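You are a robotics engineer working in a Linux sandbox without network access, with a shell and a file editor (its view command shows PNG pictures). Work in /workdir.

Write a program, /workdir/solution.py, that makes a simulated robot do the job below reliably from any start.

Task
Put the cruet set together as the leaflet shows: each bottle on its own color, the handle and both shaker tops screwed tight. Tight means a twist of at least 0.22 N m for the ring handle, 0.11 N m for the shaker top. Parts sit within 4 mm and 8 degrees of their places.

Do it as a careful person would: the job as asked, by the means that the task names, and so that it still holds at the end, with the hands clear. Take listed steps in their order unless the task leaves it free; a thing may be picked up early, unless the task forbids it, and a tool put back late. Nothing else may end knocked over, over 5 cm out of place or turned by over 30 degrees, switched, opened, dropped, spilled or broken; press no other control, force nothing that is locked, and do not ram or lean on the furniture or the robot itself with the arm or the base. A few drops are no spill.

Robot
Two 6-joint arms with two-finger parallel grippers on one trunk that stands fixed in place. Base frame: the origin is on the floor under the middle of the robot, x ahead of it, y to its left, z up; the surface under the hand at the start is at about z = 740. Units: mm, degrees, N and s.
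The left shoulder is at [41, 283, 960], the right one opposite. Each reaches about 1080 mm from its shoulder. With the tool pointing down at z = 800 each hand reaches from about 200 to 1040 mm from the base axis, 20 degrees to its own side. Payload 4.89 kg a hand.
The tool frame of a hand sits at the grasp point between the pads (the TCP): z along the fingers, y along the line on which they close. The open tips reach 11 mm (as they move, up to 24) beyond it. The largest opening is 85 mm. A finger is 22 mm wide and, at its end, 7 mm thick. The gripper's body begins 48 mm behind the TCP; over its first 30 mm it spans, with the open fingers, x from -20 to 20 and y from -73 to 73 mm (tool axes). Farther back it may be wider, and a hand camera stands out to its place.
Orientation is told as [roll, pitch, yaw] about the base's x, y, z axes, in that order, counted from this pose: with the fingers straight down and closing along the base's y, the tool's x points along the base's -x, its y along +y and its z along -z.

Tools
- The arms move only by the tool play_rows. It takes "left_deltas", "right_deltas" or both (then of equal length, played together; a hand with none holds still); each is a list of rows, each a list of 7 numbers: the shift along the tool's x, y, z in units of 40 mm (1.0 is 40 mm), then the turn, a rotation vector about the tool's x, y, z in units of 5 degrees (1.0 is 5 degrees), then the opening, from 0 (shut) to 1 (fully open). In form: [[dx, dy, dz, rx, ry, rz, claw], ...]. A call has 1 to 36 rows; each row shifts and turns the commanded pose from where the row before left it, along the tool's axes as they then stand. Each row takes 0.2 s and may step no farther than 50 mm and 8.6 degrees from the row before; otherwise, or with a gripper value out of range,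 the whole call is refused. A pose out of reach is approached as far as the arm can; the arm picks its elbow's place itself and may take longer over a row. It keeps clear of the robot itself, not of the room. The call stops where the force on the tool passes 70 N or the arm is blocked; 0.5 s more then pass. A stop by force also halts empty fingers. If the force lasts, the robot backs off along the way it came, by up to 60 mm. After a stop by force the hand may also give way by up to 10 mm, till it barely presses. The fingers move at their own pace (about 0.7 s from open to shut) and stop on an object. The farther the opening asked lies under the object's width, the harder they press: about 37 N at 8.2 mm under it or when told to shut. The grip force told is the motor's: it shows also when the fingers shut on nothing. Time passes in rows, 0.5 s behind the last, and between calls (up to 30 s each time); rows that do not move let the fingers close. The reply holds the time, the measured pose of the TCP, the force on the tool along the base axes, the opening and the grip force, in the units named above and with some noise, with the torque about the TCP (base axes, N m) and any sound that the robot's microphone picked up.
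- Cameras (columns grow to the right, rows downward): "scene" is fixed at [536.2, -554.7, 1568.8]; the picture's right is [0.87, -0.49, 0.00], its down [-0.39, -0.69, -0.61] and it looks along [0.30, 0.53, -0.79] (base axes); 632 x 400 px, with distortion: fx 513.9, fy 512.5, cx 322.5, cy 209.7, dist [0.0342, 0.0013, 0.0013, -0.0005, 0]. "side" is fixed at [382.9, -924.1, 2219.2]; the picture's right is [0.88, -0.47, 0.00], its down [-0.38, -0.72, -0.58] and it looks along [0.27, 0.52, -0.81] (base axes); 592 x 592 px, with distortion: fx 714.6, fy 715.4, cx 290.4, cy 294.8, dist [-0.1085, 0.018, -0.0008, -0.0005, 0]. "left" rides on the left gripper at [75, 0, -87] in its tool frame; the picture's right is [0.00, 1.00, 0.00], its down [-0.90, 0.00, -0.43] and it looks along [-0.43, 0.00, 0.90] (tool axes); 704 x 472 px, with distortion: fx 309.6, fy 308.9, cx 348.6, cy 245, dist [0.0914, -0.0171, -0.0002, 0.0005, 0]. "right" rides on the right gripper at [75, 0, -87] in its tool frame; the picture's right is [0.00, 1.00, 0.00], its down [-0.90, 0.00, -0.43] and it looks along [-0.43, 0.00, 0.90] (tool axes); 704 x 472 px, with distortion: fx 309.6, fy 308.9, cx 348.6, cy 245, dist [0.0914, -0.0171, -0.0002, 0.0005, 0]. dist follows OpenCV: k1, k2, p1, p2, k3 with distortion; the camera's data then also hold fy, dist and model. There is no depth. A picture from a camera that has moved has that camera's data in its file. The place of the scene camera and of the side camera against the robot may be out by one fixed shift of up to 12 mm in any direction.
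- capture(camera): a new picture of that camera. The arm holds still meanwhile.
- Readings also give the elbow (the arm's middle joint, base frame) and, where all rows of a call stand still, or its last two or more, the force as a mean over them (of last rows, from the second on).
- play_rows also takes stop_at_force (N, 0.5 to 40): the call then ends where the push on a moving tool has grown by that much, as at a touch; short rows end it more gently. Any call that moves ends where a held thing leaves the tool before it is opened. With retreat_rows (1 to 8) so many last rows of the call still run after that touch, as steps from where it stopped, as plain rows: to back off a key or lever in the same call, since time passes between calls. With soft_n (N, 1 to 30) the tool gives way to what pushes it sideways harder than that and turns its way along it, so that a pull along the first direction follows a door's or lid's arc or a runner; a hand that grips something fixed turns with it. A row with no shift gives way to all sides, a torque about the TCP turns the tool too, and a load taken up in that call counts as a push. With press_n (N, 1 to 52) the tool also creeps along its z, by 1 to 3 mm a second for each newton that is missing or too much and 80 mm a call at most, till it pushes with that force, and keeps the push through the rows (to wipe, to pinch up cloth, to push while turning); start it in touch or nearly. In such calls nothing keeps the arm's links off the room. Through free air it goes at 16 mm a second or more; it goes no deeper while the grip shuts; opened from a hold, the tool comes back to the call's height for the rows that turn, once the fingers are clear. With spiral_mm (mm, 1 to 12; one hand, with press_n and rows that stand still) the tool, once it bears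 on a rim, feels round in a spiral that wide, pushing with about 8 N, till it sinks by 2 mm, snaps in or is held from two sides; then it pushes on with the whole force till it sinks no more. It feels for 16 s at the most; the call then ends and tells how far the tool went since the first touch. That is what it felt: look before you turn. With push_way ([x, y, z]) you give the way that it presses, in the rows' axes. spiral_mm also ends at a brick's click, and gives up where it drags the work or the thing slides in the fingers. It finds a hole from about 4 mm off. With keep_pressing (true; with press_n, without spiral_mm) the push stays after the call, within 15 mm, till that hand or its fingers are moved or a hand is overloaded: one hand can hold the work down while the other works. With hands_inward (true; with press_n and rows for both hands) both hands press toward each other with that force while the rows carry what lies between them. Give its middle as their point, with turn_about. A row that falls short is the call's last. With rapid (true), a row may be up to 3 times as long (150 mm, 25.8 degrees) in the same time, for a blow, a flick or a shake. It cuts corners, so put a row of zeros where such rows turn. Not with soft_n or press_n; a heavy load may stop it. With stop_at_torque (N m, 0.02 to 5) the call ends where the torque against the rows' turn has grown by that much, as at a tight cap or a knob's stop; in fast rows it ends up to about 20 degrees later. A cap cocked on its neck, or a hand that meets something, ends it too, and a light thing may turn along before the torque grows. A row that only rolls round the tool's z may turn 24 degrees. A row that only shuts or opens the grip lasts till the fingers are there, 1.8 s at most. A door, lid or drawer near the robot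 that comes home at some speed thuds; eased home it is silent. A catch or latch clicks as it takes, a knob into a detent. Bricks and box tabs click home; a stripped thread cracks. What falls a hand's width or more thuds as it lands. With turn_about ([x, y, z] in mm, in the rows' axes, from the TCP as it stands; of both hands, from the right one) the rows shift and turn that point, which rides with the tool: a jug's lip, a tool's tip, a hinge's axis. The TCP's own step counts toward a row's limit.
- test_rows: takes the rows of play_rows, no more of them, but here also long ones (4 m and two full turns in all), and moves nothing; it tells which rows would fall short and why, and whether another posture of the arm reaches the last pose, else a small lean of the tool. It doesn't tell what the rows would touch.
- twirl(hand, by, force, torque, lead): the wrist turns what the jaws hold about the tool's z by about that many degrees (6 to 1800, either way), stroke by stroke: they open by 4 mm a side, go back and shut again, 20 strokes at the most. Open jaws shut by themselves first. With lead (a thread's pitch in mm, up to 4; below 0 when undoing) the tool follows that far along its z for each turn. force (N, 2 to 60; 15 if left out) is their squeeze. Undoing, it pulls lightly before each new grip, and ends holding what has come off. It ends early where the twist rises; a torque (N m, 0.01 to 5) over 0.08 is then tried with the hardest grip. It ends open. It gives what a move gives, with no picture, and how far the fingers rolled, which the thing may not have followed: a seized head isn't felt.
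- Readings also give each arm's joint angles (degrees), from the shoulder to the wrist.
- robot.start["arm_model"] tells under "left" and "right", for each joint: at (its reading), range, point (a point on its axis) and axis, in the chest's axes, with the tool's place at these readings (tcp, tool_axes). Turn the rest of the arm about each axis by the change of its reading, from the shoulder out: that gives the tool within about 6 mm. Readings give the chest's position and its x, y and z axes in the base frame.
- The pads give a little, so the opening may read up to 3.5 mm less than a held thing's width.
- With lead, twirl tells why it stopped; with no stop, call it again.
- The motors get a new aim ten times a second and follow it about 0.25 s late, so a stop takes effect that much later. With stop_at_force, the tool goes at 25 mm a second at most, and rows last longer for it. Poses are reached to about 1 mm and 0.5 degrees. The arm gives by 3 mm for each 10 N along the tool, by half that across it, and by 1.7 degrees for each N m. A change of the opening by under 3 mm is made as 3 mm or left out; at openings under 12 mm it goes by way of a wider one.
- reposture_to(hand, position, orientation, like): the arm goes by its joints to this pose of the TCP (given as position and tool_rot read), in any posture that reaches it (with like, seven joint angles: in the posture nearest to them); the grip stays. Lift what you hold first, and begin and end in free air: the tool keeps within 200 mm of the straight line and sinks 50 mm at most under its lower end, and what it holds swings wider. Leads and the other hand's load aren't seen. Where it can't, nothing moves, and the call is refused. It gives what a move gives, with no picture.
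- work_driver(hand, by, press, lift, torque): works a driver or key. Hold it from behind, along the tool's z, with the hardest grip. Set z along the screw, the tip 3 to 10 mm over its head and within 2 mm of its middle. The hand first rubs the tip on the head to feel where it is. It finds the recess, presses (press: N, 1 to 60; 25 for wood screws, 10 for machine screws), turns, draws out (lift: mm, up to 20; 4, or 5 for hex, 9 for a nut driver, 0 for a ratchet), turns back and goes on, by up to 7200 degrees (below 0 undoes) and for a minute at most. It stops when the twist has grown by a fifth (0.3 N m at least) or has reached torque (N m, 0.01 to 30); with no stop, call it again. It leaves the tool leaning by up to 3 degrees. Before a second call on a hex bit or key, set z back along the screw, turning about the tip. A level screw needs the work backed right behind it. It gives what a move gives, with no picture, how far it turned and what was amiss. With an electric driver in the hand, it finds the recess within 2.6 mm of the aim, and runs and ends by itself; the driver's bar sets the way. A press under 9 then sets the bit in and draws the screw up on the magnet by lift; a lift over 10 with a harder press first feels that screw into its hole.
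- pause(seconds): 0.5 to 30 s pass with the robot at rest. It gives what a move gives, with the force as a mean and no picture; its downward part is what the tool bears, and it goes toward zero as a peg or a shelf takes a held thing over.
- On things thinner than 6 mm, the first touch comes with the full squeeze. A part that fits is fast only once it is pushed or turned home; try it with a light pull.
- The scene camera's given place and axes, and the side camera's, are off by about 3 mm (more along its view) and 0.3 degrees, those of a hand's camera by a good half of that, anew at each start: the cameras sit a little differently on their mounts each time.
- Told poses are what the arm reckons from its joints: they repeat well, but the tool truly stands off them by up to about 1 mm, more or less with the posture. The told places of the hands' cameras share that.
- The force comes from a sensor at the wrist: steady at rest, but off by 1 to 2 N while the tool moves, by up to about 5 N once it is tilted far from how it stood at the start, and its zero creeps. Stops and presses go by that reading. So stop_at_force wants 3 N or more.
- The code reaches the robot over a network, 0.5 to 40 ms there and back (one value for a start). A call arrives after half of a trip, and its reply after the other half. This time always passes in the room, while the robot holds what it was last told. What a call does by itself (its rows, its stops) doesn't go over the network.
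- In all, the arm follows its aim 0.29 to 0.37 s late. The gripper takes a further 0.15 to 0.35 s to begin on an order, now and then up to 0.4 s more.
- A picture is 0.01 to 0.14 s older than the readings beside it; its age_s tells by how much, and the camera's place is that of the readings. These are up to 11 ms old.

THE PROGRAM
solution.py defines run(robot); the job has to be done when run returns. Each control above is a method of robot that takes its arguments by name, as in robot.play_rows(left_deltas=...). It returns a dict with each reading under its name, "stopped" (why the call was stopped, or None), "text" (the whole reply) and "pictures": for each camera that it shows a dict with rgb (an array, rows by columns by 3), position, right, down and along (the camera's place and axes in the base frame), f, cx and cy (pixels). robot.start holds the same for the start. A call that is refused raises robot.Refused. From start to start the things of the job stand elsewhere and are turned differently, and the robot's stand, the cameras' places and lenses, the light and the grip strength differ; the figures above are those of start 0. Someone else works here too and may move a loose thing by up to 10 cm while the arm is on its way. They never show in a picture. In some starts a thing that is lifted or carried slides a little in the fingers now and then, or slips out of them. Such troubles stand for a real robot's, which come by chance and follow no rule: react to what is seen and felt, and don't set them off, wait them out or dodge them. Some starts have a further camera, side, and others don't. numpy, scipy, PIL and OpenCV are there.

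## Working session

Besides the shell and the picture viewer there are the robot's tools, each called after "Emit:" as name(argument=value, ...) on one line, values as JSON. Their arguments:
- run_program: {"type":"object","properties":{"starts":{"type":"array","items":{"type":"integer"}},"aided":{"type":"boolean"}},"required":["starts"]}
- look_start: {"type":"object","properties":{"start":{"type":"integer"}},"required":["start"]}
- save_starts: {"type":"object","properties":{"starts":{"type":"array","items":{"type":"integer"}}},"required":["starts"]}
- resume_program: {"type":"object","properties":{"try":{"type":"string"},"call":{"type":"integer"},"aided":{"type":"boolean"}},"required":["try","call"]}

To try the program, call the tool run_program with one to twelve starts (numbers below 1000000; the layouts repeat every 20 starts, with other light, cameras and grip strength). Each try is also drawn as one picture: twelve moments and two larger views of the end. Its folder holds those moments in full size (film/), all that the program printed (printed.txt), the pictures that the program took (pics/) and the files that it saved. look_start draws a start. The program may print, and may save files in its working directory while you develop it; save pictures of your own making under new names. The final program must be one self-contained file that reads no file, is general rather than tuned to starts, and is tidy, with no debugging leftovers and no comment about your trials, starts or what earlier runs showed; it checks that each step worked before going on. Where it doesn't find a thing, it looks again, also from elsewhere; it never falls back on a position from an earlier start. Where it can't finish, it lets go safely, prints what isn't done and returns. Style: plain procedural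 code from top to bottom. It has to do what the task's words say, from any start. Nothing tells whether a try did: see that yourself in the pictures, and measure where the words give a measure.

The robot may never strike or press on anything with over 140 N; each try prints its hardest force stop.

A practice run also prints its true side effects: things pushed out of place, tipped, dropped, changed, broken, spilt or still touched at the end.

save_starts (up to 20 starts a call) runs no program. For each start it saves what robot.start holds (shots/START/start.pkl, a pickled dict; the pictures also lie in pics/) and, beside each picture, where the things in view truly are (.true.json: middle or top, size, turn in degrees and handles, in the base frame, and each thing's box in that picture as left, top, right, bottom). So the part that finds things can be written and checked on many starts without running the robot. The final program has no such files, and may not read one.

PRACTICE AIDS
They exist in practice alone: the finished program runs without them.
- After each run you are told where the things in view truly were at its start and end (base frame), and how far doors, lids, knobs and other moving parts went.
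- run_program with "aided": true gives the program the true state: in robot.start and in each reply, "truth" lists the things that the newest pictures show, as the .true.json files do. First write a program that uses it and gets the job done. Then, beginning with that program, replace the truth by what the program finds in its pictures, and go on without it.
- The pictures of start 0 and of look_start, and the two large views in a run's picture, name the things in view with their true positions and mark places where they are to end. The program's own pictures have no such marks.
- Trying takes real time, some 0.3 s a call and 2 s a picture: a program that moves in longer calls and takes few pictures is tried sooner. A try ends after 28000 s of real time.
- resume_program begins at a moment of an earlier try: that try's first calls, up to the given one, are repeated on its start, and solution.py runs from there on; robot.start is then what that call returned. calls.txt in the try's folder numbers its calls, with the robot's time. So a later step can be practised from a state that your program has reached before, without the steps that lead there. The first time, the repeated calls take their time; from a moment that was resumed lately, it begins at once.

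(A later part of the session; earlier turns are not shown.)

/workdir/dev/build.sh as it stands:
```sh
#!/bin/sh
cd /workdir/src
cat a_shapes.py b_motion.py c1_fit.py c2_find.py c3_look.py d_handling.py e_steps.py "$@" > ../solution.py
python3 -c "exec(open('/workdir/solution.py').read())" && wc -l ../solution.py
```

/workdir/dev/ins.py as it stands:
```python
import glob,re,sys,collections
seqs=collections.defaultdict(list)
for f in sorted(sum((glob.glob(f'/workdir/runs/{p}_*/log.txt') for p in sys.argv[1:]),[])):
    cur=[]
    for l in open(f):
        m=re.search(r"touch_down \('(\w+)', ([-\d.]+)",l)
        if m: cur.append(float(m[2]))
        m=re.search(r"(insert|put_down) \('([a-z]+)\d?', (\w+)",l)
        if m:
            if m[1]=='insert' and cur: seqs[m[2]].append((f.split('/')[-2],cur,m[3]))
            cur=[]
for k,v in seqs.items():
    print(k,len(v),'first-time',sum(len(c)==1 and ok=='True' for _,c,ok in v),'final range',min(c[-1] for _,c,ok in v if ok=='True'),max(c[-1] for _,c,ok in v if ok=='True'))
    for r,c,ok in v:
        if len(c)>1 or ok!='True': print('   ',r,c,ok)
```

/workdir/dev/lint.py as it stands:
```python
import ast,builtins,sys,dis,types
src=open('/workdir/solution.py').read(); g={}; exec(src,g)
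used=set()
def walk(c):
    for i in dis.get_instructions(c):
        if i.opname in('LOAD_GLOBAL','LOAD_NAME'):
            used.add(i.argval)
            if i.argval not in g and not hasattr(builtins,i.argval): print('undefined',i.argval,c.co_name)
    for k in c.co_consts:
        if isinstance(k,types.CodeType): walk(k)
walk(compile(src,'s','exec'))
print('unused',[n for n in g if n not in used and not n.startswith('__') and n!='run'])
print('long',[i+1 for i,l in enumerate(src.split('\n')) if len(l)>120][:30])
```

View /workdir/start0/pics/000_scene.png

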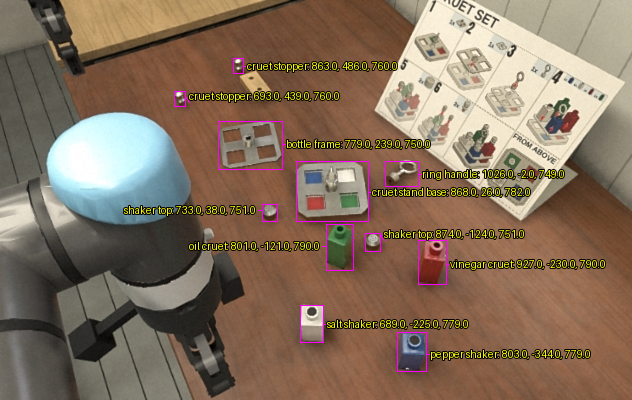

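Emit:
run_program(starts=[72,73,74,75,76,77,78,79,60,63,65,68], aided=true)

```text
start 72: the program ran to its end; ended at 875 s after 542 calls; force stops 0; side effects: none; picture: runs/026_start72/film.png
truly, at the start (base frame, mm): cruet stand base middle [782.0, 73.0, 782.0], turned 105.0 degrees; bottle frame middle [847.0, 282.0, 750.0], turned -86.0 degrees; oil cruet middle [861.0, -96.0, 790.0], turned -99.0 degrees; cruet stopper middle [678.0, 538.0, 760.0], turned 43.0 degrees; vinegar cruet middle [974.0, 130.0, 790.0], turned 53.0 degrees; cruet stopper middle [735.0, 479.0, 760.0], turned 12.0 degrees; salt shaker middle [696.0, -230.0, 779.0], turned -30.0 degrees; pepper shaker middle [982.0, -29.0, 779.0], turned 80.0 degrees; ring handle middle [673.0, 243.0, 749.0], turned 91.0 degrees; shaker top middle [865.0, -168.0, 751.0], turned -124.0 degrees; shaker top middle [683.0, -54.0, 751.0], turned 133.0 degrees; stopper holder middle [820.0, 450.0, 751.0], turned -90.0 degrees
truly, at the end (base frame, mm): cruet stand base middle [628.0, 89.0, 782.0], turned 75.0 degrees; bottle frame middle [628.0, 88.0, 800.0], turned -105.0 degrees; oil cruet middle [586.0, 64.0, 802.0], turned -15.0 degrees; cruet stopper middle [586.0, 63.0, 858.0], turned 31.0 degrees; vinegar cruet middle [603.0, 131.0, 802.0], turned 74.0 degrees; cruet stopper middle [604.0, 131.0, 858.0], turned -51.0 degrees; salt shaker middle [652.0, 47.0, 791.0], turned 72.0 degrees; pepper shaker middle [669.0, 113.0, 791.0], turned -18.0 degrees; ring handle middle [628.0, 89.0, 853.0], turned 162.0 degrees; shaker top middle [652.0, 47.0, 829.0], turned -36.0 degrees; shaker top middle [669.0, 113.0, 829.0], turned 144.0 degrees
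The cruet set is together.

start 73: the program ran to its end; ended at 954 s after 616 calls; force stops 0; side effects: none; picture: runs/026_start73/film.png
truly, at the start (base frame, mm): cruet stand base middle [709.0, 22.0, 782.0], turned -163.0 degrees; bottle frame middle [727.0, 242.0, 750.0], turned 130.0 degrees; oil cruet middle [569.0, -213.0, 790.0], turned 84.0 degrees; cruet stopper middle [865.0, 328.0, 760.0], turned 31.0 degrees; vinegar cruet middle [864.0, -20.0, 790.0], turned -19.0 degrees; cruet stopper middle [960.0, 270.0, 760.0], turned 172.0 degrees; salt shaker middle [844.0, 75.0, 779.0], turned -39.0 degrees; pepper shaker middle [869.0, -260.0, 779.0], turned 24.0 degrees; ring handle middle [920.0, 171.0, 749.0], turned 107.0 degrees; shaker top middle [929.0, 73.0, 751.0], turned 134.0 degrees; shaker top middle [636.0, -129.0, 751.0], turned 178.0 degrees; stopper holder middle [820.0, 450.0, 751.0], turned -90.0 degrees
truly, at the end (base frame, mm): cruet stand base middle [649.0, 29.0, 782.0], turned 150.0 degrees; bottle frame middle [649.0, 29.0, 800.0], turned 60.0 degrees; oil cruet middle [661.0, -17.0, 802.0], turned 60.0 degrees; cruet stopper middle [603.0, 15.0, 858.0], turned 28.0 degrees; vinegar cruet middle [603.0, 16.0, 802.0], turned 60.0 degrees; cruet stopper middle [662.0, -17.0, 859.0], turned 127.0 degrees; salt shaker middle [696.0, 41.0, 791.0], turned 146.0 degrees; pepper shaker middle [637.0, 75.0, 791.0], turned 56.0 degrees; ring handle middle [649.0, 29.0, 853.0], turned 146.0 degrees; shaker top middle [696.0, 41.0, 829.0], turned 174.0 degrees; shaker top middle [637.0, 75.0, 829.0], turned 130.0 degrees
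The cruet set is together.

start 74: the program ran to its end; ended at 999 s after 628 calls; force stops 0; side effects: none; picture: runs/026_start74/film.png
truly, at the start (base frame, mm): cruet stand base middle [849.0, 65.0, 782.0], turned -174.0 degrees; bottle frame middle [628.0, 220.0, 750.0], turned -73.0 degrees; oil cruet middle [958.0, -273.0, 790.0], turned 38.0 degrees; cruet stopper middle [758.0, 517.0, 760.0], turned 49.0 degrees; vinegar cruet middle [879.0, -282.0, 790.0], turned 86.0 degrees; cruet stopper middle [815.0, 333.0, 760.0], turned 60.0 degrees; salt shaker middle [808.0, -118.0, 779.0], turned 29.0 degrees; pepper shaker middle [601.0, 57.0, 779.0], turned 78.0 degrees; ring handle middle [848.0, 244.0, 749.0], turned -93.0 degrees; shaker top middle [744.0, -190.0, 751.0], turned -65.0 degrees; shaker top middle [961.0, -61.0, 751.0], turned -41.0 degrees
truly, at the end (base frame, mm): cruet stand base middle [580.0, -140.0, 782.0], turned 150.0 degrees; bottle frame middle [580.0, -140.0, 800.0], turned -120.0 degrees; oil cruet middle [593.0, -188.0, 802.0], turned -120.0 degrees; cruet stopper middle [533.0, -154.0, 858.0], turned -13.0 degrees; vinegar cruet middle [533.0, -153.0, 802.0], turned 151.0 degrees; cruet stopper middle [593.0, -188.0, 858.0], turned -3.0 degrees; salt shaker middle [626.0, -128.0, 791.0], turned 56.0 degrees; pepper shaker middle [567.0, -94.0, 791.0], turned -34.0 degrees; ring handle middle [580.0, -140.0, 853.0], turned -32.0 degrees; shaker top middle [626.0, -128.0, 829.0], turned -69.0 degrees; shaker top middle [567.0, -94.0, 829.0], turned 32.0 degrees
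The cruet set is together.

start 75: the program ran to its end; ended at 919 s after 567 calls; force stops 0; side effects: none; picture: runs/026_start75/film.png
truly, at the start (base frame, mm): cruet stand base middle [882.0, 59.0, 782.0], turned 168.0 degrees; bottle frame middle [625.0, 258.0, 750.0], turned 96.0 degrees; oil cruet middle [796.0, -229.0, 790.0], turned -70.0 degrees; cruet stopper middle [941.0, 409.0, 760.0], turned 115.0 degrees; vinegar cruet middle [902.0, -90.0, 790.0], turned 153.0 degrees; cruet stopper middle [845.0, 360.0, 760.0], turned 15.0 degrees; salt shaker middle [860.0, -267.0, 779.0], turned -93.0 degrees; pepper shaker middle [739.0, -47.0, 779.0], turned 65.0 degrees; ring handle middle [863.0, 254.0, 749.0], turned 33.0 degrees; shaker top middle [588.0, -147.0, 751.0], turned 82.0 degrees; shaker top middle [930.0, -179.0, 751.0], turned 49.0 degrees
truly, at the end (base frame, mm): cruet stand base middle [569.0, 49.0, 782.0], turned 150.0 degrees; bottle frame middle [570.0, 49.0, 800.0], turned 59.0 degrees; oil cruet middle [581.0, 2.0, 802.0], turned -120.0 degrees; cruet stopper middle [523.0, 37.0, 858.0], turned 102.0 degrees; vinegar cruet middle [523.0, 37.0, 802.0], turned -121.0 degrees; cruet stopper middle [581.0, 2.0, 858.0], turned -58.0 degrees; salt shaker middle [616.0, 61.0, 791.0], turned -34.0 degrees; pepper shaker middle [557.0, 95.0, 791.0], turned 146.0 degrees; ring handle middle [569.0, 49.0, 853.0], turned -32.0 degrees; shaker top middle [616.0, 61.0, 829.0], turned 91.0 degrees; shaker top middle [557.0, 95.0, 829.0], turned 135.0 degrees
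The cruet set is together.

start 76: the program ran to its end; ended at 995 s after 622 calls; force stops 0; side effects: none; picture: runs/026_start76/film.png
truly, at the start (base frame, mm): cruet stand base middle [658.0, 22.0, 782.0], turned -78.0 degrees; bottle frame middle [785.0, 210.0, 750.0], turned -107.0 degrees; oil cruet middle [876.0, 80.0, 790.0], turned 113.0 degrees; cruet stopper middle [972.0, 87.0, 760.0], turned 123.0 degrees; vinegar cruet middle [959.0, -10.0, 790.0], turned -2.0 degrees; cruet stopper middle [934.0, 275.0, 760.0], turned -130.0 degrees; salt shaker middle [788.0, 35.0, 779.0], turned -48.0 degrees; pepper shaker middle [972.0, -413.0, 779.0], turned 54.0 degrees; ring handle middle [905.0, -108.0, 749.0], turned 163.0 degrees; shaker top middle [893.0, -215.0, 751.0], turned -59.0 degrees; shaker top middle [640.0, -146.0, 751.0], turned -65.0 degrees; stopper holder middle [820.0, 350.0, 751.0], turned -90.0 degrees
truly, at the end (base frame, mm): cruet stand base middle [597.0, 37.0, 782.0], turned -66.0 degrees; bottle frame middle [598.0, 37.0, 800.0], turned -156.0 degrees; oil cruet middle [614.0, 82.0, 802.0], turned 24.0 degrees; cruet stopper middle [642.0, 18.0, 858.0], turned 104.0 degrees; vinegar cruet middle [642.0, 18.0, 802.0], turned 114.0 degrees; cruet stopper middle [614.0, 83.0, 858.0], turned 161.0 degrees; salt shaker middle [552.0, 54.0, 791.0], turned -160.0 degrees; pepper shaker middle [580.0, -8.0, 791.0], turned -160.0 degrees; ring handle middle [597.0, 37.0, 853.0], turned 14.0 degrees; shaker top middle [552.0, 54.0, 829.0], turned -85.0 degrees; shaker top middle [580.0, -8.0, 829.0], turned -15.0 degrees
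The cruet set is together.

start 77: the program ran to its end; ended at 1038 s after 634 calls; force stops 0; side effects: none; picture: runs/026_start77/film.png
truly, at the start (base frame, mm): cruet stand base middle [833.0, 105.0, 782.0], turned -90.0 degrees; bottle frame middle [719.0, 291.0, 750.0], turned 68.0 degrees; oil cruet middle [724.0, -228.0, 790.0], turned -31.0 degrees; cruet stopper middle [918.0, 416.0, 760.0], turned 166.0 degrees; vinegar cruet middle [670.0, 77.0, 790.0], turned -34.0 degrees; cruet stopper middle [795.0, 541.0, 760.0], turned 158.0 degrees; salt shaker middle [806.0, -51.0, 779.0], turned -103.0 degrees; pepper shaker middle [936.0, -43.0, 779.0], turned -126.0 degrees; ring handle middle [895.0, 307.0, 749.0], turned 142.0 degrees; shaker top middle [823.0, -204.0, 751.0], turned 54.0 degrees; shaker top middle [664.0, -34.0, 751.0], turned -156.0 degrees; stopper holder middle [820.0, 450.0, 751.0], turned -90.0 degrees
truly, at the end (base frame, mm): cruet stand base middle [570.0, -150.0, 782.0], turned -165.0 degrees; bottle frame middle [571.0, -150.0, 800.0], turned 15.0 degrees; oil cruet middle [612.0, -174.0, 802.0], turned 15.0 degrees; cruet stopper middle [547.0, -192.0, 858.0], turned 75.0 degrees; vinegar cruet middle [547.0, -192.0, 802.0], turned -75.0 degrees; cruet stopper middle [612.0, -174.0, 858.0], turned 100.0 degrees; salt shaker middle [594.0, -108.0, 791.0], turned -78.0 degrees; pepper shaker middle [529.0, -126.0, 791.0], turned -169.0 degrees; ring handle middle [570.0, -150.0, 853.0], turned 134.0 degrees; shaker top middle [594.0, -108.0, 829.0], turned 95.0 degrees; shaker top middle [529.0, -126.0, 829.0], turned 171.0 degrees
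The cruet set is together.

start 78: the program ran to its end; ended at 914 s after 565 calls; force stops 0; side effects: none; picture: runs/026_start78/film.png
truly, at the start (base frame, mm): cruet stand base middle [828.0, 216.0, 782.0], turned 20.0 degrees; bottle frame middle [614.0, 340.0, 750.0], turned 15.0 degrees; oil cruet middle [943.0, 71.0, 790.0], turned 33.0 degrees; cruet stopper middle [959.0, 288.0, 760.0], turned 27.0 degrees; vinegar cruet middle [725.0, -119.0, 790.0], turned -31.0 degrees; cruet stopper middle [673.0, 78.0, 760.0], turned 73.0 degrees; salt shaker middle [829.0, -194.0, 779.0], turned 153.0 degrees; pepper shaker middle [979.0, -101.0, 779.0], turned -13.0 degrees; ring handle middle [937.0, 407.0, 749.0], turned -80.0 degrees; shaker top middle [806.0, -113.0, 751.0], turned 57.0 degrees; shaker top middle [759.0, 29.0, 751.0], turned 65.0 degrees; stopper holder middle [820.0, 450.0, 751.0], turned -90.0 degrees
truly, at the end (base frame, mm): cruet stand base middle [569.0, -31.0, 782.0], turned -30.0 degrees; bottle frame middle [570.0, -31.0, 800.0], turned -30.0 degrees; oil cruet middle [556.0, 16.0, 802.0], turned 60.0 degrees; cruet stopper middle [557.0, 15.0, 858.0], turned -32.0 degrees; vinegar cruet middle [615.0, -19.0, 802.0], turned -31.0 degrees; cruet stopper middle [616.0, -20.0, 858.0], turned 70.0 degrees; salt shaker middle [523.0, -43.0, 791.0], turned -124.0 degrees; pepper shaker middle [581.0, -77.0, 791.0], turned 56.0 degrees; ring handle middle [569.0, -31.0, 853.0], turned -44.0 degrees; shaker top middle [581.0, -77.0, 829.0], turned 128.0 degrees; shaker top middle [523.0, -43.0, 829.0], turned 92.0 degrees
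The cruet set is together.

start 79: the program ran to its end; ended at 921 s after 573 calls; force stops 0; side effects: none; picture: runs/026_start79/film.png
truly, at the start (base frame, mm): cruet stand base middle [876.0, 57.0, 782.0], turned -82.0 degrees; bottle frame middle [623.0, 216.0, 750.0], turned 2.0 degrees; oil cruet middle [749.0, -201.0, 790.0], turned 12.0 degrees; cruet stopper middle [878.0, 395.0, 760.0], turned -164.0 degrees; vinegar cruet middle [684.0, 5.0, 790.0], turned -62.0 degrees; cruet stopper middle [949.0, 474.0, 760.0], turned 111.0 degrees; salt shaker middle [700.0, -265.0, 779.0], turned -18.0 degrees; pepper shaker middle [808.0, -311.0, 779.0], turned 131.0 degrees; ring handle middle [900.0, 207.0, 749.0], turned -156.0 degrees; shaker top middle [989.0, -371.0, 751.0], turned -96.0 degrees; shaker top middle [895.0, -130.0, 751.0], turned 167.0 degrees
truly, at the end (base frame, mm): cruet stand base middle [568.0, -139.0, 782.0], turned -135.0 degrees; bottle frame middle [568.0, -140.0, 800.0], turned 45.0 degrees; oil cruet middle [616.0, -139.0, 802.0], turned 44.0 degrees; cruet stopper middle [616.0, -139.0, 858.0], turned 164.0 degrees; vinegar cruet middle [567.0, -188.0, 802.0], turned -45.0 degrees; cruet stopper middle [567.0, -188.0, 858.0], turned 18.0 degrees; salt shaker middle [568.0, -91.0, 791.0], turned -49.0 degrees; pepper shaker middle [520.0, -139.0, 791.0], turned 131.0 degrees; ring handle middle [568.0, -139.0, 853.0], turned -59.0 degrees; shaker top middle [520.0, -139.0, 829.0], turned -84.0 degrees; shaker top middle [568.0, -91.0, 829.0], turned -136.0 degrees
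The cruet set is together.

start 60: the program ran to its end; ended at 1072 s after 633 calls; force stops 0; side effects: none; picture: runs/026_start60/film.png
truly, at the start (base frame, mm): cruet stand base middle [868.0, 26.0, 782.0], turned 155.0 degrees; bottle frame middle [779.0, 239.0, 750.0], turned -106.0 degrees; oil cruet middle [801.0, -121.0, 790.0], turned -145.0 degrees; cruet stopper middle [863.0, 486.0, 760.0], turned 53.0 degrees; vinegar cruet middle [927.0, -230.0, 790.0], turned 51.0 degrees; cruet stopper middle [693.0, 439.0, 760.0], turned 51.0 degrees; salt shaker middle [689.0, -225.0, 779.0], turned 149.0 degrees; pepper shaker middle [803.0, -344.0, 779.0], turned 147.0 degrees; ring handle middle [1026.0, -2.0, 749.0], turned 107.0 degrees; shaker top middle [874.0, -124.0, 751.0], turned 136.0 degrees; shaker top middle [733.0, 38.0, 751.0], turned 60.0 degrees
truly, at the end (base frame, mm): cruet stand base middle [601.0, -31.0, 782.0], turned 149.0 degrees; bottle frame middle [601.0, -31.0, 800.0], turned -121.0 degrees; oil cruet middle [612.0, -78.0, 802.0], turned 149.0 degrees; cruet stopper middle [613.0, -78.0, 858.0], turned -36.0 degrees; vinegar cruet middle [553.0, -43.0, 802.0], turned 149.0 degrees; cruet stopper middle [554.0, -44.0, 858.0], turned 39.0 degrees; salt shaker middle [648.0, -21.0, 791.0], turned 149.0 degrees; pepper shaker middle [589.0, 16.0, 791.0], turned -125.0 degrees; ring handle middle [601.0, -31.0, 853.0], turned -164.0 degrees; shaker top middle [589.0, 16.0, 829.0], turned -159.0 degrees; shaker top middle [648.0, -21.0, 829.0], turned 95.0 degrees
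The cruet set is together.

start 63: the program ran to its end; ended at 978 s after 615 calls; force stops 0; side effects: none; picture: runs/026_start63/film.png
truly, at the start (base frame, mm): cruet stand base middle [773.0, 67.0, 782.0], turned 29.0 degrees; bottle frame middle [648.0, 327.0, 750.0], turned 13.0 degrees; oil cruet middle [950.0, 311.0, 790.0], turned -178.0 degrees; cruet stopper middle [961.0, 361.0, 760.0], turned -149.0 degrees; vinegar cruet middle [934.0, -273.0, 790.0], turned 109.0 degrees; cruet stopper middle [934.0, 237.0, 760.0], turned 107.0 degrees; salt shaker middle [949.0, 36.0, 779.0], turned -101.0 degrees; pepper shaker middle [947.0, 116.0, 779.0], turned 165.0 degrees; ring handle middle [951.0, 565.0, 749.0], turned 157.0 degrees; shaker top middle [851.0, -91.0, 751.0], turned -153.0 degrees; shaker top middle [621.0, -119.0, 751.0], turned -111.0 degrees; stopper holder middle [820.0, 500.0, 751.0], turned -90.0 degrees
truly, at the end (base frame, mm): cruet stand base middle [689.0, 19.0, 782.0], turned 75.0 degrees; bottle frame middle [690.0, 20.0, 800.0], turned -15.0 degrees; oil cruet middle [647.0, -5.0, 802.0], turned -105.0 degrees; cruet stopper middle [648.0, -6.0, 858.0], turned -151.0 degrees; vinegar cruet middle [666.0, 60.0, 802.0], turned -104.0 degrees; cruet stopper middle [666.0, 60.0, 858.0], turned 59.0 degrees; salt shaker middle [713.0, -22.0, 791.0], turned -18.0 degrees; pepper shaker middle [731.0, 42.0, 791.0], turned 75.0 degrees; ring handle middle [689.0, 19.0, 853.0], turned 151.0 degrees; shaker top middle [713.0, -22.0, 829.0], turned 130.0 degrees; shaker top middle [731.0, 42.0, 829.0], turned -99.0 degrees
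The cruet set is together.

start 65: the program ran to its end; ended at 913 s after 552 calls; force stops 0; side effects: none; picture: runs/026_start65/film.png
truly, at the start (base frame, mm): cruet stand base middle [856.0, -83.0, 782.0], turned -171.0 degrees; bottle frame middle [894.0, 97.0, 750.0], turned 14.0 degrees; oil cruet middle [645.0, -227.0, 790.0], turned 79.0 degrees; cruet stopper middle [779.0, 131.0, 760.0], turned -41.0 degrees; vinegar cruet middle [882.0, -421.0, 790.0], turned -135.0 degrees; cruet stopper middle [881.0, 288.0, 760.0], turned 109.0 degrees; salt shaker middle [636.0, -139.0, 779.0], turned 108.0 degrees; pepper shaker middle [837.0, -263.0, 779.0], turned 159.0 degrees; ring handle middle [827.0, 381.0, 749.0], turned -96.0 degrees; shaker top middle [673.0, -285.0, 751.0], turned -11.0 degrees; shaker top middle [818.0, -326.0, 751.0], turned 120.0 degrees; stopper holder middle [820.0, 250.0, 751.0], turned -90.0 degrees
truly, at the end (base frame, mm): cruet stand base middle [640.0, 60.0, 782.0], turned -150.0 degrees; bottle frame middle [640.0, 60.0, 800.0], turned -60.0 degrees; oil cruet middle [686.0, 48.0, 802.0], turned 119.0 degrees; cruet stopper middle [686.0, 48.0, 858.0], turned -39.0 degrees; vinegar cruet middle [627.0, 14.0, 802.0], turned -60.0 degrees; cruet stopper middle [627.0, 13.0, 858.0], turned 28.0 degrees; salt shaker middle [653.0, 106.0, 791.0], turned 119.0 degrees; pepper shaker middle [593.0, 71.0, 791.0], turned -149.0 degrees; ring handle middle [640.0, 60.0, 853.0], turned -29.0 degrees; shaker top middle [593.0, 71.0, 829.0], turned -24.0 degrees; shaker top middle [653.0, 106.0, 829.0], turned 179.0 degrees
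The cruet set is together.

start 68: the program ran to its end; ended at 1005 s after 577 calls; force stops 0; side effects: none; picture: runs/026_start68/film.png
truly, at the start (base frame, mm): cruet stand base middle [857.0, 56.0, 782.0], turned -99.0 degrees; bottle frame middle [981.0, 418.0, 750.0], turned -18.0 degrees; oil cruet middle [695.0, 43.0, 790.0], turned 67.0 degrees; cruet stopper middle [791.0, 557.0, 760.0], turned 135.0 degrees; vinegar cruet middle [921.0, -108.0, 790.0], turned -169.0 degrees; cruet stopper middle [971.0, 53.0, 760.0], turned -53.0 degrees; salt shaker middle [908.0, -235.0, 779.0], turned -2.0 degrees; pepper shaker middle [610.0, -289.0, 779.0], turned -117.0 degrees; ring handle middle [907.0, 242.0, 749.0], turned 30.0 degrees; shaker top middle [691.0, -26.0, 751.0], turned 58.0 degrees; shaker top middle [784.0, -108.0, 751.0], turned 165.0 degrees
truly, at the end (base frame, mm): cruet stand base middle [568.0, 160.0, 782.0], turned -105.0 degrees; bottle frame middle [569.0, 160.0, 800.0], turned -15.0 degrees; oil cruet middle [611.0, 183.0, 802.0], turned 165.0 degrees; cruet stopper middle [611.0, 183.0, 858.0], turned 122.0 degrees; vinegar cruet middle [593.0, 117.0, 802.0], turned -105.0 degrees; cruet stopper middle [594.0, 118.0, 858.0], turned -100.0 degrees; salt shaker middle [544.0, 201.0, 791.0], turned -18.0 degrees; pepper shaker middle [527.0, 136.0, 791.0], turned -19.0 degrees; ring handle middle [568.0, 160.0, 853.0], turned -17.0 degrees; shaker top middle [544.0, 201.0, 829.0], turned 27.0 degrees; shaker top middle [527.0, 136.0, 829.0], turned -138.0 degrees
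The cruet set is together.
```

```bash
cd /workdir; wc -l solution.py; grep -c pickle solution.py; for d in runs/026_*; do echo "== $d"; grep -E '!!|lose|Traceback|push_clear|False|screw' $d/log.txt | cut -c1-190; done
```

```text
1539 solution.py
2
== runs/026_start60
246   !! right stopped in row 3 (right hand): the held thing left the tool; the comma [] [684.0, -373.9, 788.7] 0.0
250 lose ('handle', [671.0, -350.0, 754.0]) 
250 pick_up ('handle', 'right', False, 'tilt', 49, 'cost', 17.8, 'w', 44.7) 
472 screw ('handle', True, 'stroke', 180.0, [0.01, 0.14, 0.15, 0.19, 0.27, 0.3, 0.38, 0.41]) 
645 lose ('top1', [734.0, 38.0, 740.0]) 
645 pick_up ('top1', 'right', False, 'tilt', 0, 'cost', 9.4, 'w', 48.9) 
822 screw ('top1', True, 'stroke', 84.0, [0.03, 0.03, 0.07, 0.14, 0.16, 0.17, 0.2, 0.23, 0.2, 0.23, 0.43]) 
965 screw ('top2', True, 'stroke', 69.0, [0.04, 0.03, 0.13, 0.17, 0.2, 0.19, 0.2, 0.2, 0.22, 0.48]) 
== runs/026_start63
414 screw ('handle', True, 'stroke', 180.0, [0.0, 0.09, 0.1, 0.13, 0.23, 0.28, 0.33, 0.37, 0.42]) 
713 screw ('top1', True, 'stroke', 84.0, [-0.03, 0.0, 0.04, 0.06, 0.08, 0.08, 0.08, 0.14, 0.16, 0.14, 0.11, 0.15, 0.15, 0.1, 0.19, 0.09, 0.24]) 
842 screw ('top2', True, 'stroke', 81.0, [-0.03, 0.06, 0.07, 0.1, 0.13, 0.12, 0.15, 0.19, 0.15, 0.17, 0.32]) 
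== runs/026_start65
386 screw ('handle', True, 'stroke', 180.0, [0.01, 0.11, 0.15, 0.21, 0.26, 0.33, 0.38, 0.43]) 
688 screw ('top1', True, 'stroke', 75.0, [0.03, 0.01, 0.11, 0.1, 0.14, 0.14, 0.15, 0.18, 0.19, 0.12, 0.15, 0.12, 0.18, 0.22, 0.2, 0.2, 0.27, 0.33]) 
813 screw ('top2', True, 'stroke', 87.0, [0.01, 0.02, 0.05, 0.14, 0.17, 0.17, 0.2, 0.2, 0.27]) 
== runs/026_start68
431 screw ('handle', True, 'stroke', 180.0, [0.01, 0.18, 0.23, 0.33, 0.38, 0.45]) 
733 screw ('top1', True, 'stroke', 81.0, [0.03, 0.02, 0.15, 0.15, 0.18, 0.21, 0.2, 0.21, 0.2, 0.37]) 
877 screw ('top2', True, 'stroke', 84.0, [0.04, 0.03, 0.03, 0.15, 0.17, 0.16, 0.17, 0.21, 0.19, 0.22, 0.2, 0.26, 0.39]) 
== runs/026_start72
370 screw ('handle', True, 'stroke', 180.0, [-0.01, 0.16, 0.25, 0.3, 0.35, 0.48]) 
645 screw ('top1', True, 'stroke', 84.0, [-0.01, 0.1, 0.11, 0.12, 0.12, 0.14, 0.17, 0.17, 0.15, 0.18, 0.17, 0.18, 0.25]) 
767 screw ('top2', True, 'stroke', 81.0, [-0.0, -0.01, 0.07, 0.12, 0.15, 0.17, 0.16, 0.17, 0.25]) 
== runs/026_start73
406 screw ('handle', True, 'stroke', 180.0, [-0.01, 0.1, 0.2, 0.25, 0.36, 0.37, 0.46]) 
705 screw ('top1', True, 'stroke', 84.0, [0.02, -0.01, 0.04, 0.1, 0.12, 0.14, 0.12, 0.14, 0.05, 0.14, 0.12, 0.16, 0.18, 0.34]) 
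835 screw ('top2', True, 'stroke', 84.0, [-0.0, 0.01, 0.15, -0.01, 0.13, 0.15, 0.19, 0.17, 0.17, 0.28]) 
== runs/026_start74
382 screw ('handle', True, 'stroke', 180.0, [-0.01, 0.06, 0.0, 0.04, 0.02, 0.02, 0.05, 0.12, 0.23, 0.29, 0.33, 0.4]) 
643 screw ('top1', True, 'stroke', 84.0, [-0.01, 0.05, 0.08, 0.11, 0.14, 0.16, 0.16, 0.18, 0.19, 0.56]) 
804 screw ('top2', True, 'stroke', 69.0, [-0.01, -0.01, 0.12, 0.13, 0.12, 0.17, 0.19, 0.17, 0.32]) 
881   !! left stopped in row 24 (left hand): the held thing left the tool; the comma ['heard: thud'] [583.6, 1.4, 907.2] 0.0
881 insert ('stopper2', False) 
881 lose ('stopper2', [584.0, 1.0, 907.0]) 
884 put_down ('stopper2', False, [600.0, 30.0, 740.0], 0) 
== runs/026_start75
422 screw ('handle', True, 'stroke', 180.0, [0.01, 0.13, 0.2, 0.27, 0.36, 0.4]) 
685 screw ('top1', True, 'stroke', 84.0, [0.02, 0.02, 0.15, 0.17, 0.17, 0.17, 0.21, 0.19, 0.2, 0.4]) 
808 screw ('top2', True, 'stroke', 84.0, [0.02, 0.09, 0.1, 0.15, 0.17, 0.16, 0.21, 0.2, 0.2, 0.38]) 
== runs/026_start76
82 lose ('base', [658.0, 24.0, 740.0]) 
82 pick_up ('base', 'left', False, 'tilt', 0, 'cost', 5.8, 'w', 30.0) 
172   !! left stopped in row 3 (left hand): the held thing left the tool; the comman [] [784.7, 209.7, 791.4] 0.0
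175 lose ('frame', [784.0, 210.0, 740.0]) 
175 pick_up ('frame', 'left', False, 'tilt', 0, 'cost', 7.5, 'w', 44.5) 
459 screw ('handle', True, 'stroke', 180.0, [0.02, 0.1, 0.13, 0.16, 0.21, 0.25, 0.34, 0.37, 0.44]) 
745 screw ('top1', True, 'stroke', 84.0, [0.02, 0.01, 0.12, 0.12, 0.16, 0.16, 0.16, 0.06, 0.17, 0.21, 0.34]) 
874 screw ('top2', True, 'stroke', 84.0, [0.02, 0.02, 0.13, 0.15, 0.18, 0.19, 0.2, 0.19, 0.21, 0.19, 0.12, 0.19, 0.26, 0.34]) 
== runs/026_start77
133 lose ('base', [569.0, -160.0, 740.0]) 
133 calibrate ('right', False, [0.0, 0.0, 0.0], [0.0, 0.0, 0.0]) 
509 screw ('handle', True, 'stroke', 180.0, [0.01, 0.11, 0.17, 0.27, 0.32, 0.41]) 
784 screw ('top1', True, 'stroke', 78.0, [-0.04, -0.03, 0.08, 0.09, 0.11, 0.14, 0.14, 0.16, 0.16, 0.17, 0.21]) 
930 screw ('top2', True, 'stroke', 78.0, [-0.02, 0.05, 0.05, 0.09, 0.09, 0.11, 0.15, 0.15, 0.15, 0.18, 0.21, 0.21, 0.18, 0.11, 0.12, 0.02, 0.12, 0.23]) 
== runs/026_start78
374 screw ('handle', True, 'stroke', 180.0, [0.0, 0.08, 0.15, 0.17, 0.21, 0.3, 0.33, 0.39]) 
654 screw ('top1', True, 'stroke', 87.0, [-0.01, 0.01, 0.01, 0.11, 0.14, 0.14, 0.18, 0.19, 0.18, 0.29]) 
782 screw ('top2', True, 'stroke', 81.0, [0.03, 0.02, 0.01, 0.19, 0.2, 0.21, 0.2, 0.21, 0.34]) 
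== runs/026_start79
390 screw ('handle', True, 'stroke', 180.0, [0.02, 0.14, 0.14, 0.21, 0.27, 0.31, 0.37, 0.41]) 
655 screw ('top1', True, 'stroke', 84.0, [0.0, 0.1, 0.11, 0.14, 0.17, 0.17, 0.18, 0.19, 0.21, 0.39]) 
813 screw ('top2', True, 'stroke', 78.0, [0.01, 0.02, 0.13, 0.15, 0.16, 0.19, 0.21, 0.2, 0.2, 0.29]) 
```

```bash
cd /workdir; sed -n 10,45p runs/026_start77/log.txt | cut -c1-200; echo; grep -n -A14 '^881   !!' runs/026_start74/log.txt | cut -c1-200; python3 dev/ins.py 026 2>/dev/null | tail -20
```

```text
31 locate top2 [664.0, -34.0, 740.0] err[-0.0, 0.1, 0.0] lean 0/0 0:0.62*0.56 90:0.52*0.25 90:0.52*0.13 
31 locate stopper1 [795.0, 543.0, 740.0] err[-0.5, 1.9, 0.5] lean 0/0 0:0.75*0.42 0:0.73*0.41 
31 locate stopper2 [918.0, 417.0, 740.0] err[0.3, 1.3, 0.5] lean 0/0 0:0.73*0.41 
67      look_at p9 base 0.55 d [1.0, 0.7, 1.2] [0.0, 0.0, -0.1] err[1.0, 1.0, 1.2] lean 0/0
80 pick_up ('base', 'left', True, 'tilt', 0, 'cost', 6.5, 'w', 10.0) 
87      look_in_hand p10 base 0.49 d [0.4, 1.0, 0.8] [0.3, -0.2, 0.2] err[1.6, -0.6, 1.8] lean 0/0 [np.float64(0.49), np.float64(0.49), np.float64(0.3), np.float64(0.22)]
93 touch_down ('base', 1.3, [-0.6, 0.0, -11.2]) 
96 put_down ('base', True, [570.0, -160.0, 740.0], 0) 
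102      calibrate p11 base 0.58 d [-2.5, -1.9, 0.9] [-0.1, -0.1, 0.4] err[-1.5, -2.9, 0.9] lean 0/0
107      calibrate p12 base 0.60 d [0.9, -0.8, 1.3] [0.0, -0.1, 0.3] err[1.9, -1.8, 1.3] lean 0/0
111      calibrate p13 base 0.53 d [-0.1, 2.5, 1.1] [0.0, -0.0, 0.3] err[0.9, 1.5, 1.1] lean 0/0
116      calibrate p14 base 0.59 d [-3.2, 1.6, 1.1] [-0.0, 0.0, 0.2] err[-2.2, 0.6, 1.1] lean 0/0
116 calibrate ('left', True, [-1.5, -1.9, 0.4], [-0.05, -0.13, -0.01]) 
128      calibrate p15 base 0.65 d [0.5, 0.4, -0.8] [-0.2, 0.0, 0.1] err[0.3, -0.3, -0.8] lean 0/0
133      calibrate p16 base 0.05 d [-12.5, -0.6, -2.7] [-0.0, 0.0, 1.2] err[-24.7, -50.2, -2.7] lean 0/0
133 lose ('base', [569.0, -160.0, 740.0]) 
133 calibrate ('right', False, [0.0, 0.0, 0.0], [0.0, 0.0, 0.0]) 
147 locate base [581.0, -110.0, 740.0] err[-0.4, 0.0, 0.0] lean 0/0 0:0.75*0.55 
154      look_at p20 base 0.59 d [-0.3, -0.4, -0.7] [0.0, 0.0, 0.0] err[-0.7, -0.4, -0.7] lean 0/0
166 pick_up ('base', 'right', True, 'tilt', 0, 'cost', 4.9, 'w', 10.0) 
169      look_in_hand p21 base 0.54 d [-0.5, -0.7, -1.5] [-0.1, -0.2, 0.1] err[-0.9, -0.7, -0.2] lean 0/0 [np.float64(0.54), np.float64(0.54), np.float64(0.54), np.float64(0.31)]
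175 touch_down ('base', -0.5, [-0.8, 0.5, -11.9]) 
178 put_down ('base', True, [570.0, -150.0, 740.0], 0) 
188      calibrate p22 base 0.65 d [-0.1, -0.0, -0.2] [-0.0, 0.1, 0.3] err[-0.1, -0.0, -0.2] lean 0/0
193      calibrate p23 base 0.58 d [-0.2, -0.1, 0.3] [0.0, -0.1, 0.4] err[-0.2, -0.1, 0.3] lean 0/0
197      calibrate p24 base 0.56 d [0.2, -0.3, -0.1] [0.1, -0.1, 0.3] err[0.3, -0.2, -0.1] lean 0/0
202      calibrate p25 base 0.55 d [-0.1, 0.0, -0.0] [-0.0, -0.0, 0.3] err[-0.0, 0.0, -0.0] lean 0/0
202 calibrate ('left', True, [-1.4, -1.9, 0.5], [-0.0, -0.12, 0.0]) 
215      calibrate p26 base 0.59 d [0.3, 0.3, -0.2] [-0.0, -0.0, 0.1] err[0.3, 0.2, -0.2] lean 0/0
220      calibrate p27 base 0.55 d [-0.5, 0.4, -0.2] [-0.2, -0.1, -0.1] err[-0.5, 0.2, -0.2] lean 0/0
224      calibrate p28 base 0.60 d [-0.1, -0.7, -0.7] [0.0, -0.0, -0.0] err[-0.1, -0.8, -0.7] lean 0/0
228      calibrate p29 base 0.58 d [0.8, -0.1, -0.1] [0.0, 0.1, 0.1] err[0.7, -0.2, -0.1] lean 0/0
228 calibrate ('right', True, [0.3, 1.1, 0.1], [0.11, -0.03, -0.02]) 
240      look_at p30 frame 0.65 d [-1.5, -2.5, 0.0] [0.0, 0.0, -0.0] err[-0.9, -0.8, 0.5] lean 0/0
254 pick_up ('frame', 'left', True, 'tilt', 0, 'cost', 7.6, 'w', 24.8) 
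261      look_in_hand p31 frame 0.56 d [-0.3, -0.1, -0.9] [0.2, 0.3, 0.2] err[-0.6, -0.3, -0.5] lean 0/0 [np.float64(0.56), np.float64(0.56), np.float64(0.55), np.float64(0.17)]

154:881   !! left stopped in row 24 (left hand): the held thing left the tool; the comma ['heard: thud'] [583.6, 1.4, 907.2] 0.0
155-881 insert ('stopper2', False) 
156-881 lose ('stopper2', [584.0, 1.0, 907.0]) 
157-884 put_down ('stopper2', False, [600.0, 30.0, 740.0], 0) 
158-900 locate stopper2 [609.0, 60.0, 749.0] cerr[-0.7, -0.8, 0.1] lean 87/87 87:0.42*0.42 87:0.34*0.41 87:0.38*0.18 
159-922 locate stopper2 [609.0, 60.0, 749.0] cerr[-0.7, -0.6, 0.1] lean 87/87 87:0.41*0.42 87:0.33*0.41 87:0.33*0.41 
160-922 plan_fitting ('stopper2', 'none') 
161-929      look_at p57 stopper2 0.40 d [0.4, -0.1, 0.0] [0.0, -0.0, 0.4] cerr[-0.3, -0.7, 0.1] lean 87/87
162-941 pick_up ('stopper2', 'left', True, 'tilt', 39, 'cost', 16.2, 'w', 20.9) 
163-946      look_in_hand p58 stopper2 0.34 d [0.4, -0.0, -0.1] [-0.3, -0.7, -0.0] err[-0.2, -1.1, -0.4] lean 1/1 [np.float64(0.34), np.float64(0.34), np.float64(0.16), np.float64(0.1)]
164-951 touch_down ('stopper2', 0.3, [-1.0, -3.5, 0.7]) 
165-954 put_down ('stopper2', True, [600.0, 50.0, 740.0], 0) 
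166-954 set_out ('stopper2', True) 
167-958      look_at p59 stopper2 0.57 d [-0.1, 0.7, 0.0] [0.0, 0.0, -0.0] err[-0.1, -0.3, -0.5] lean 0/0
168-970 pick_up ('stopper2', 'left', True, 'tilt', 0, 'cost', 5.9, 'w', 20.9) 
frame 12 first-time 11 final range -0.6 0.1
    026_start75 [17.1, -0.3] True
handle 12 first-time 12 final range 2.1 5.1
pepper 12 first-time 11 final range -0.7 1.5
    026_start65 [4.4, 1.5] True
salt 12 first-time 12 final range -0.3 0.9
vinegar 12 first-time 12 final range -2.0 1.6
oil 12 first-time 11 final range -1.2 1.5
    026_start76 [41.0, 1.5] True
top 24 first-time 21 final range 3.4 5.3
    026_start63 [10.0, 3.7] True
    026_start73 [10.0, 4.5] True
    026_start78 [10.1, 3.9] True
stopper 24 first-time 20 final range 8.1 12.2
    026_start63 [12.7, 12.0] True
    026_start72 [13.2, 10.5] True
    026_start75 [12.8, 10.8] True
    026_start78 [12.7, 11.1] True
```

```bash
cd /workdir; dev/build.sh; python3 dev/lint.py; grep -nE 'pickle|open\(|truth|log\(|debug|start [0-9]' solution.py; cp solution.py bak/solution_027.py; cp -r src bak/src_027; md5sum solution.py
```

```text
1450 ../solution.py
unused []
long []
591:    logs = np.log(np.maximum(cv2.GaussianBlur(view["rgb"], (0, 0), 0.7), 0) + 10)
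235179e832655591c3efde6d3db093ab  solution.py
```

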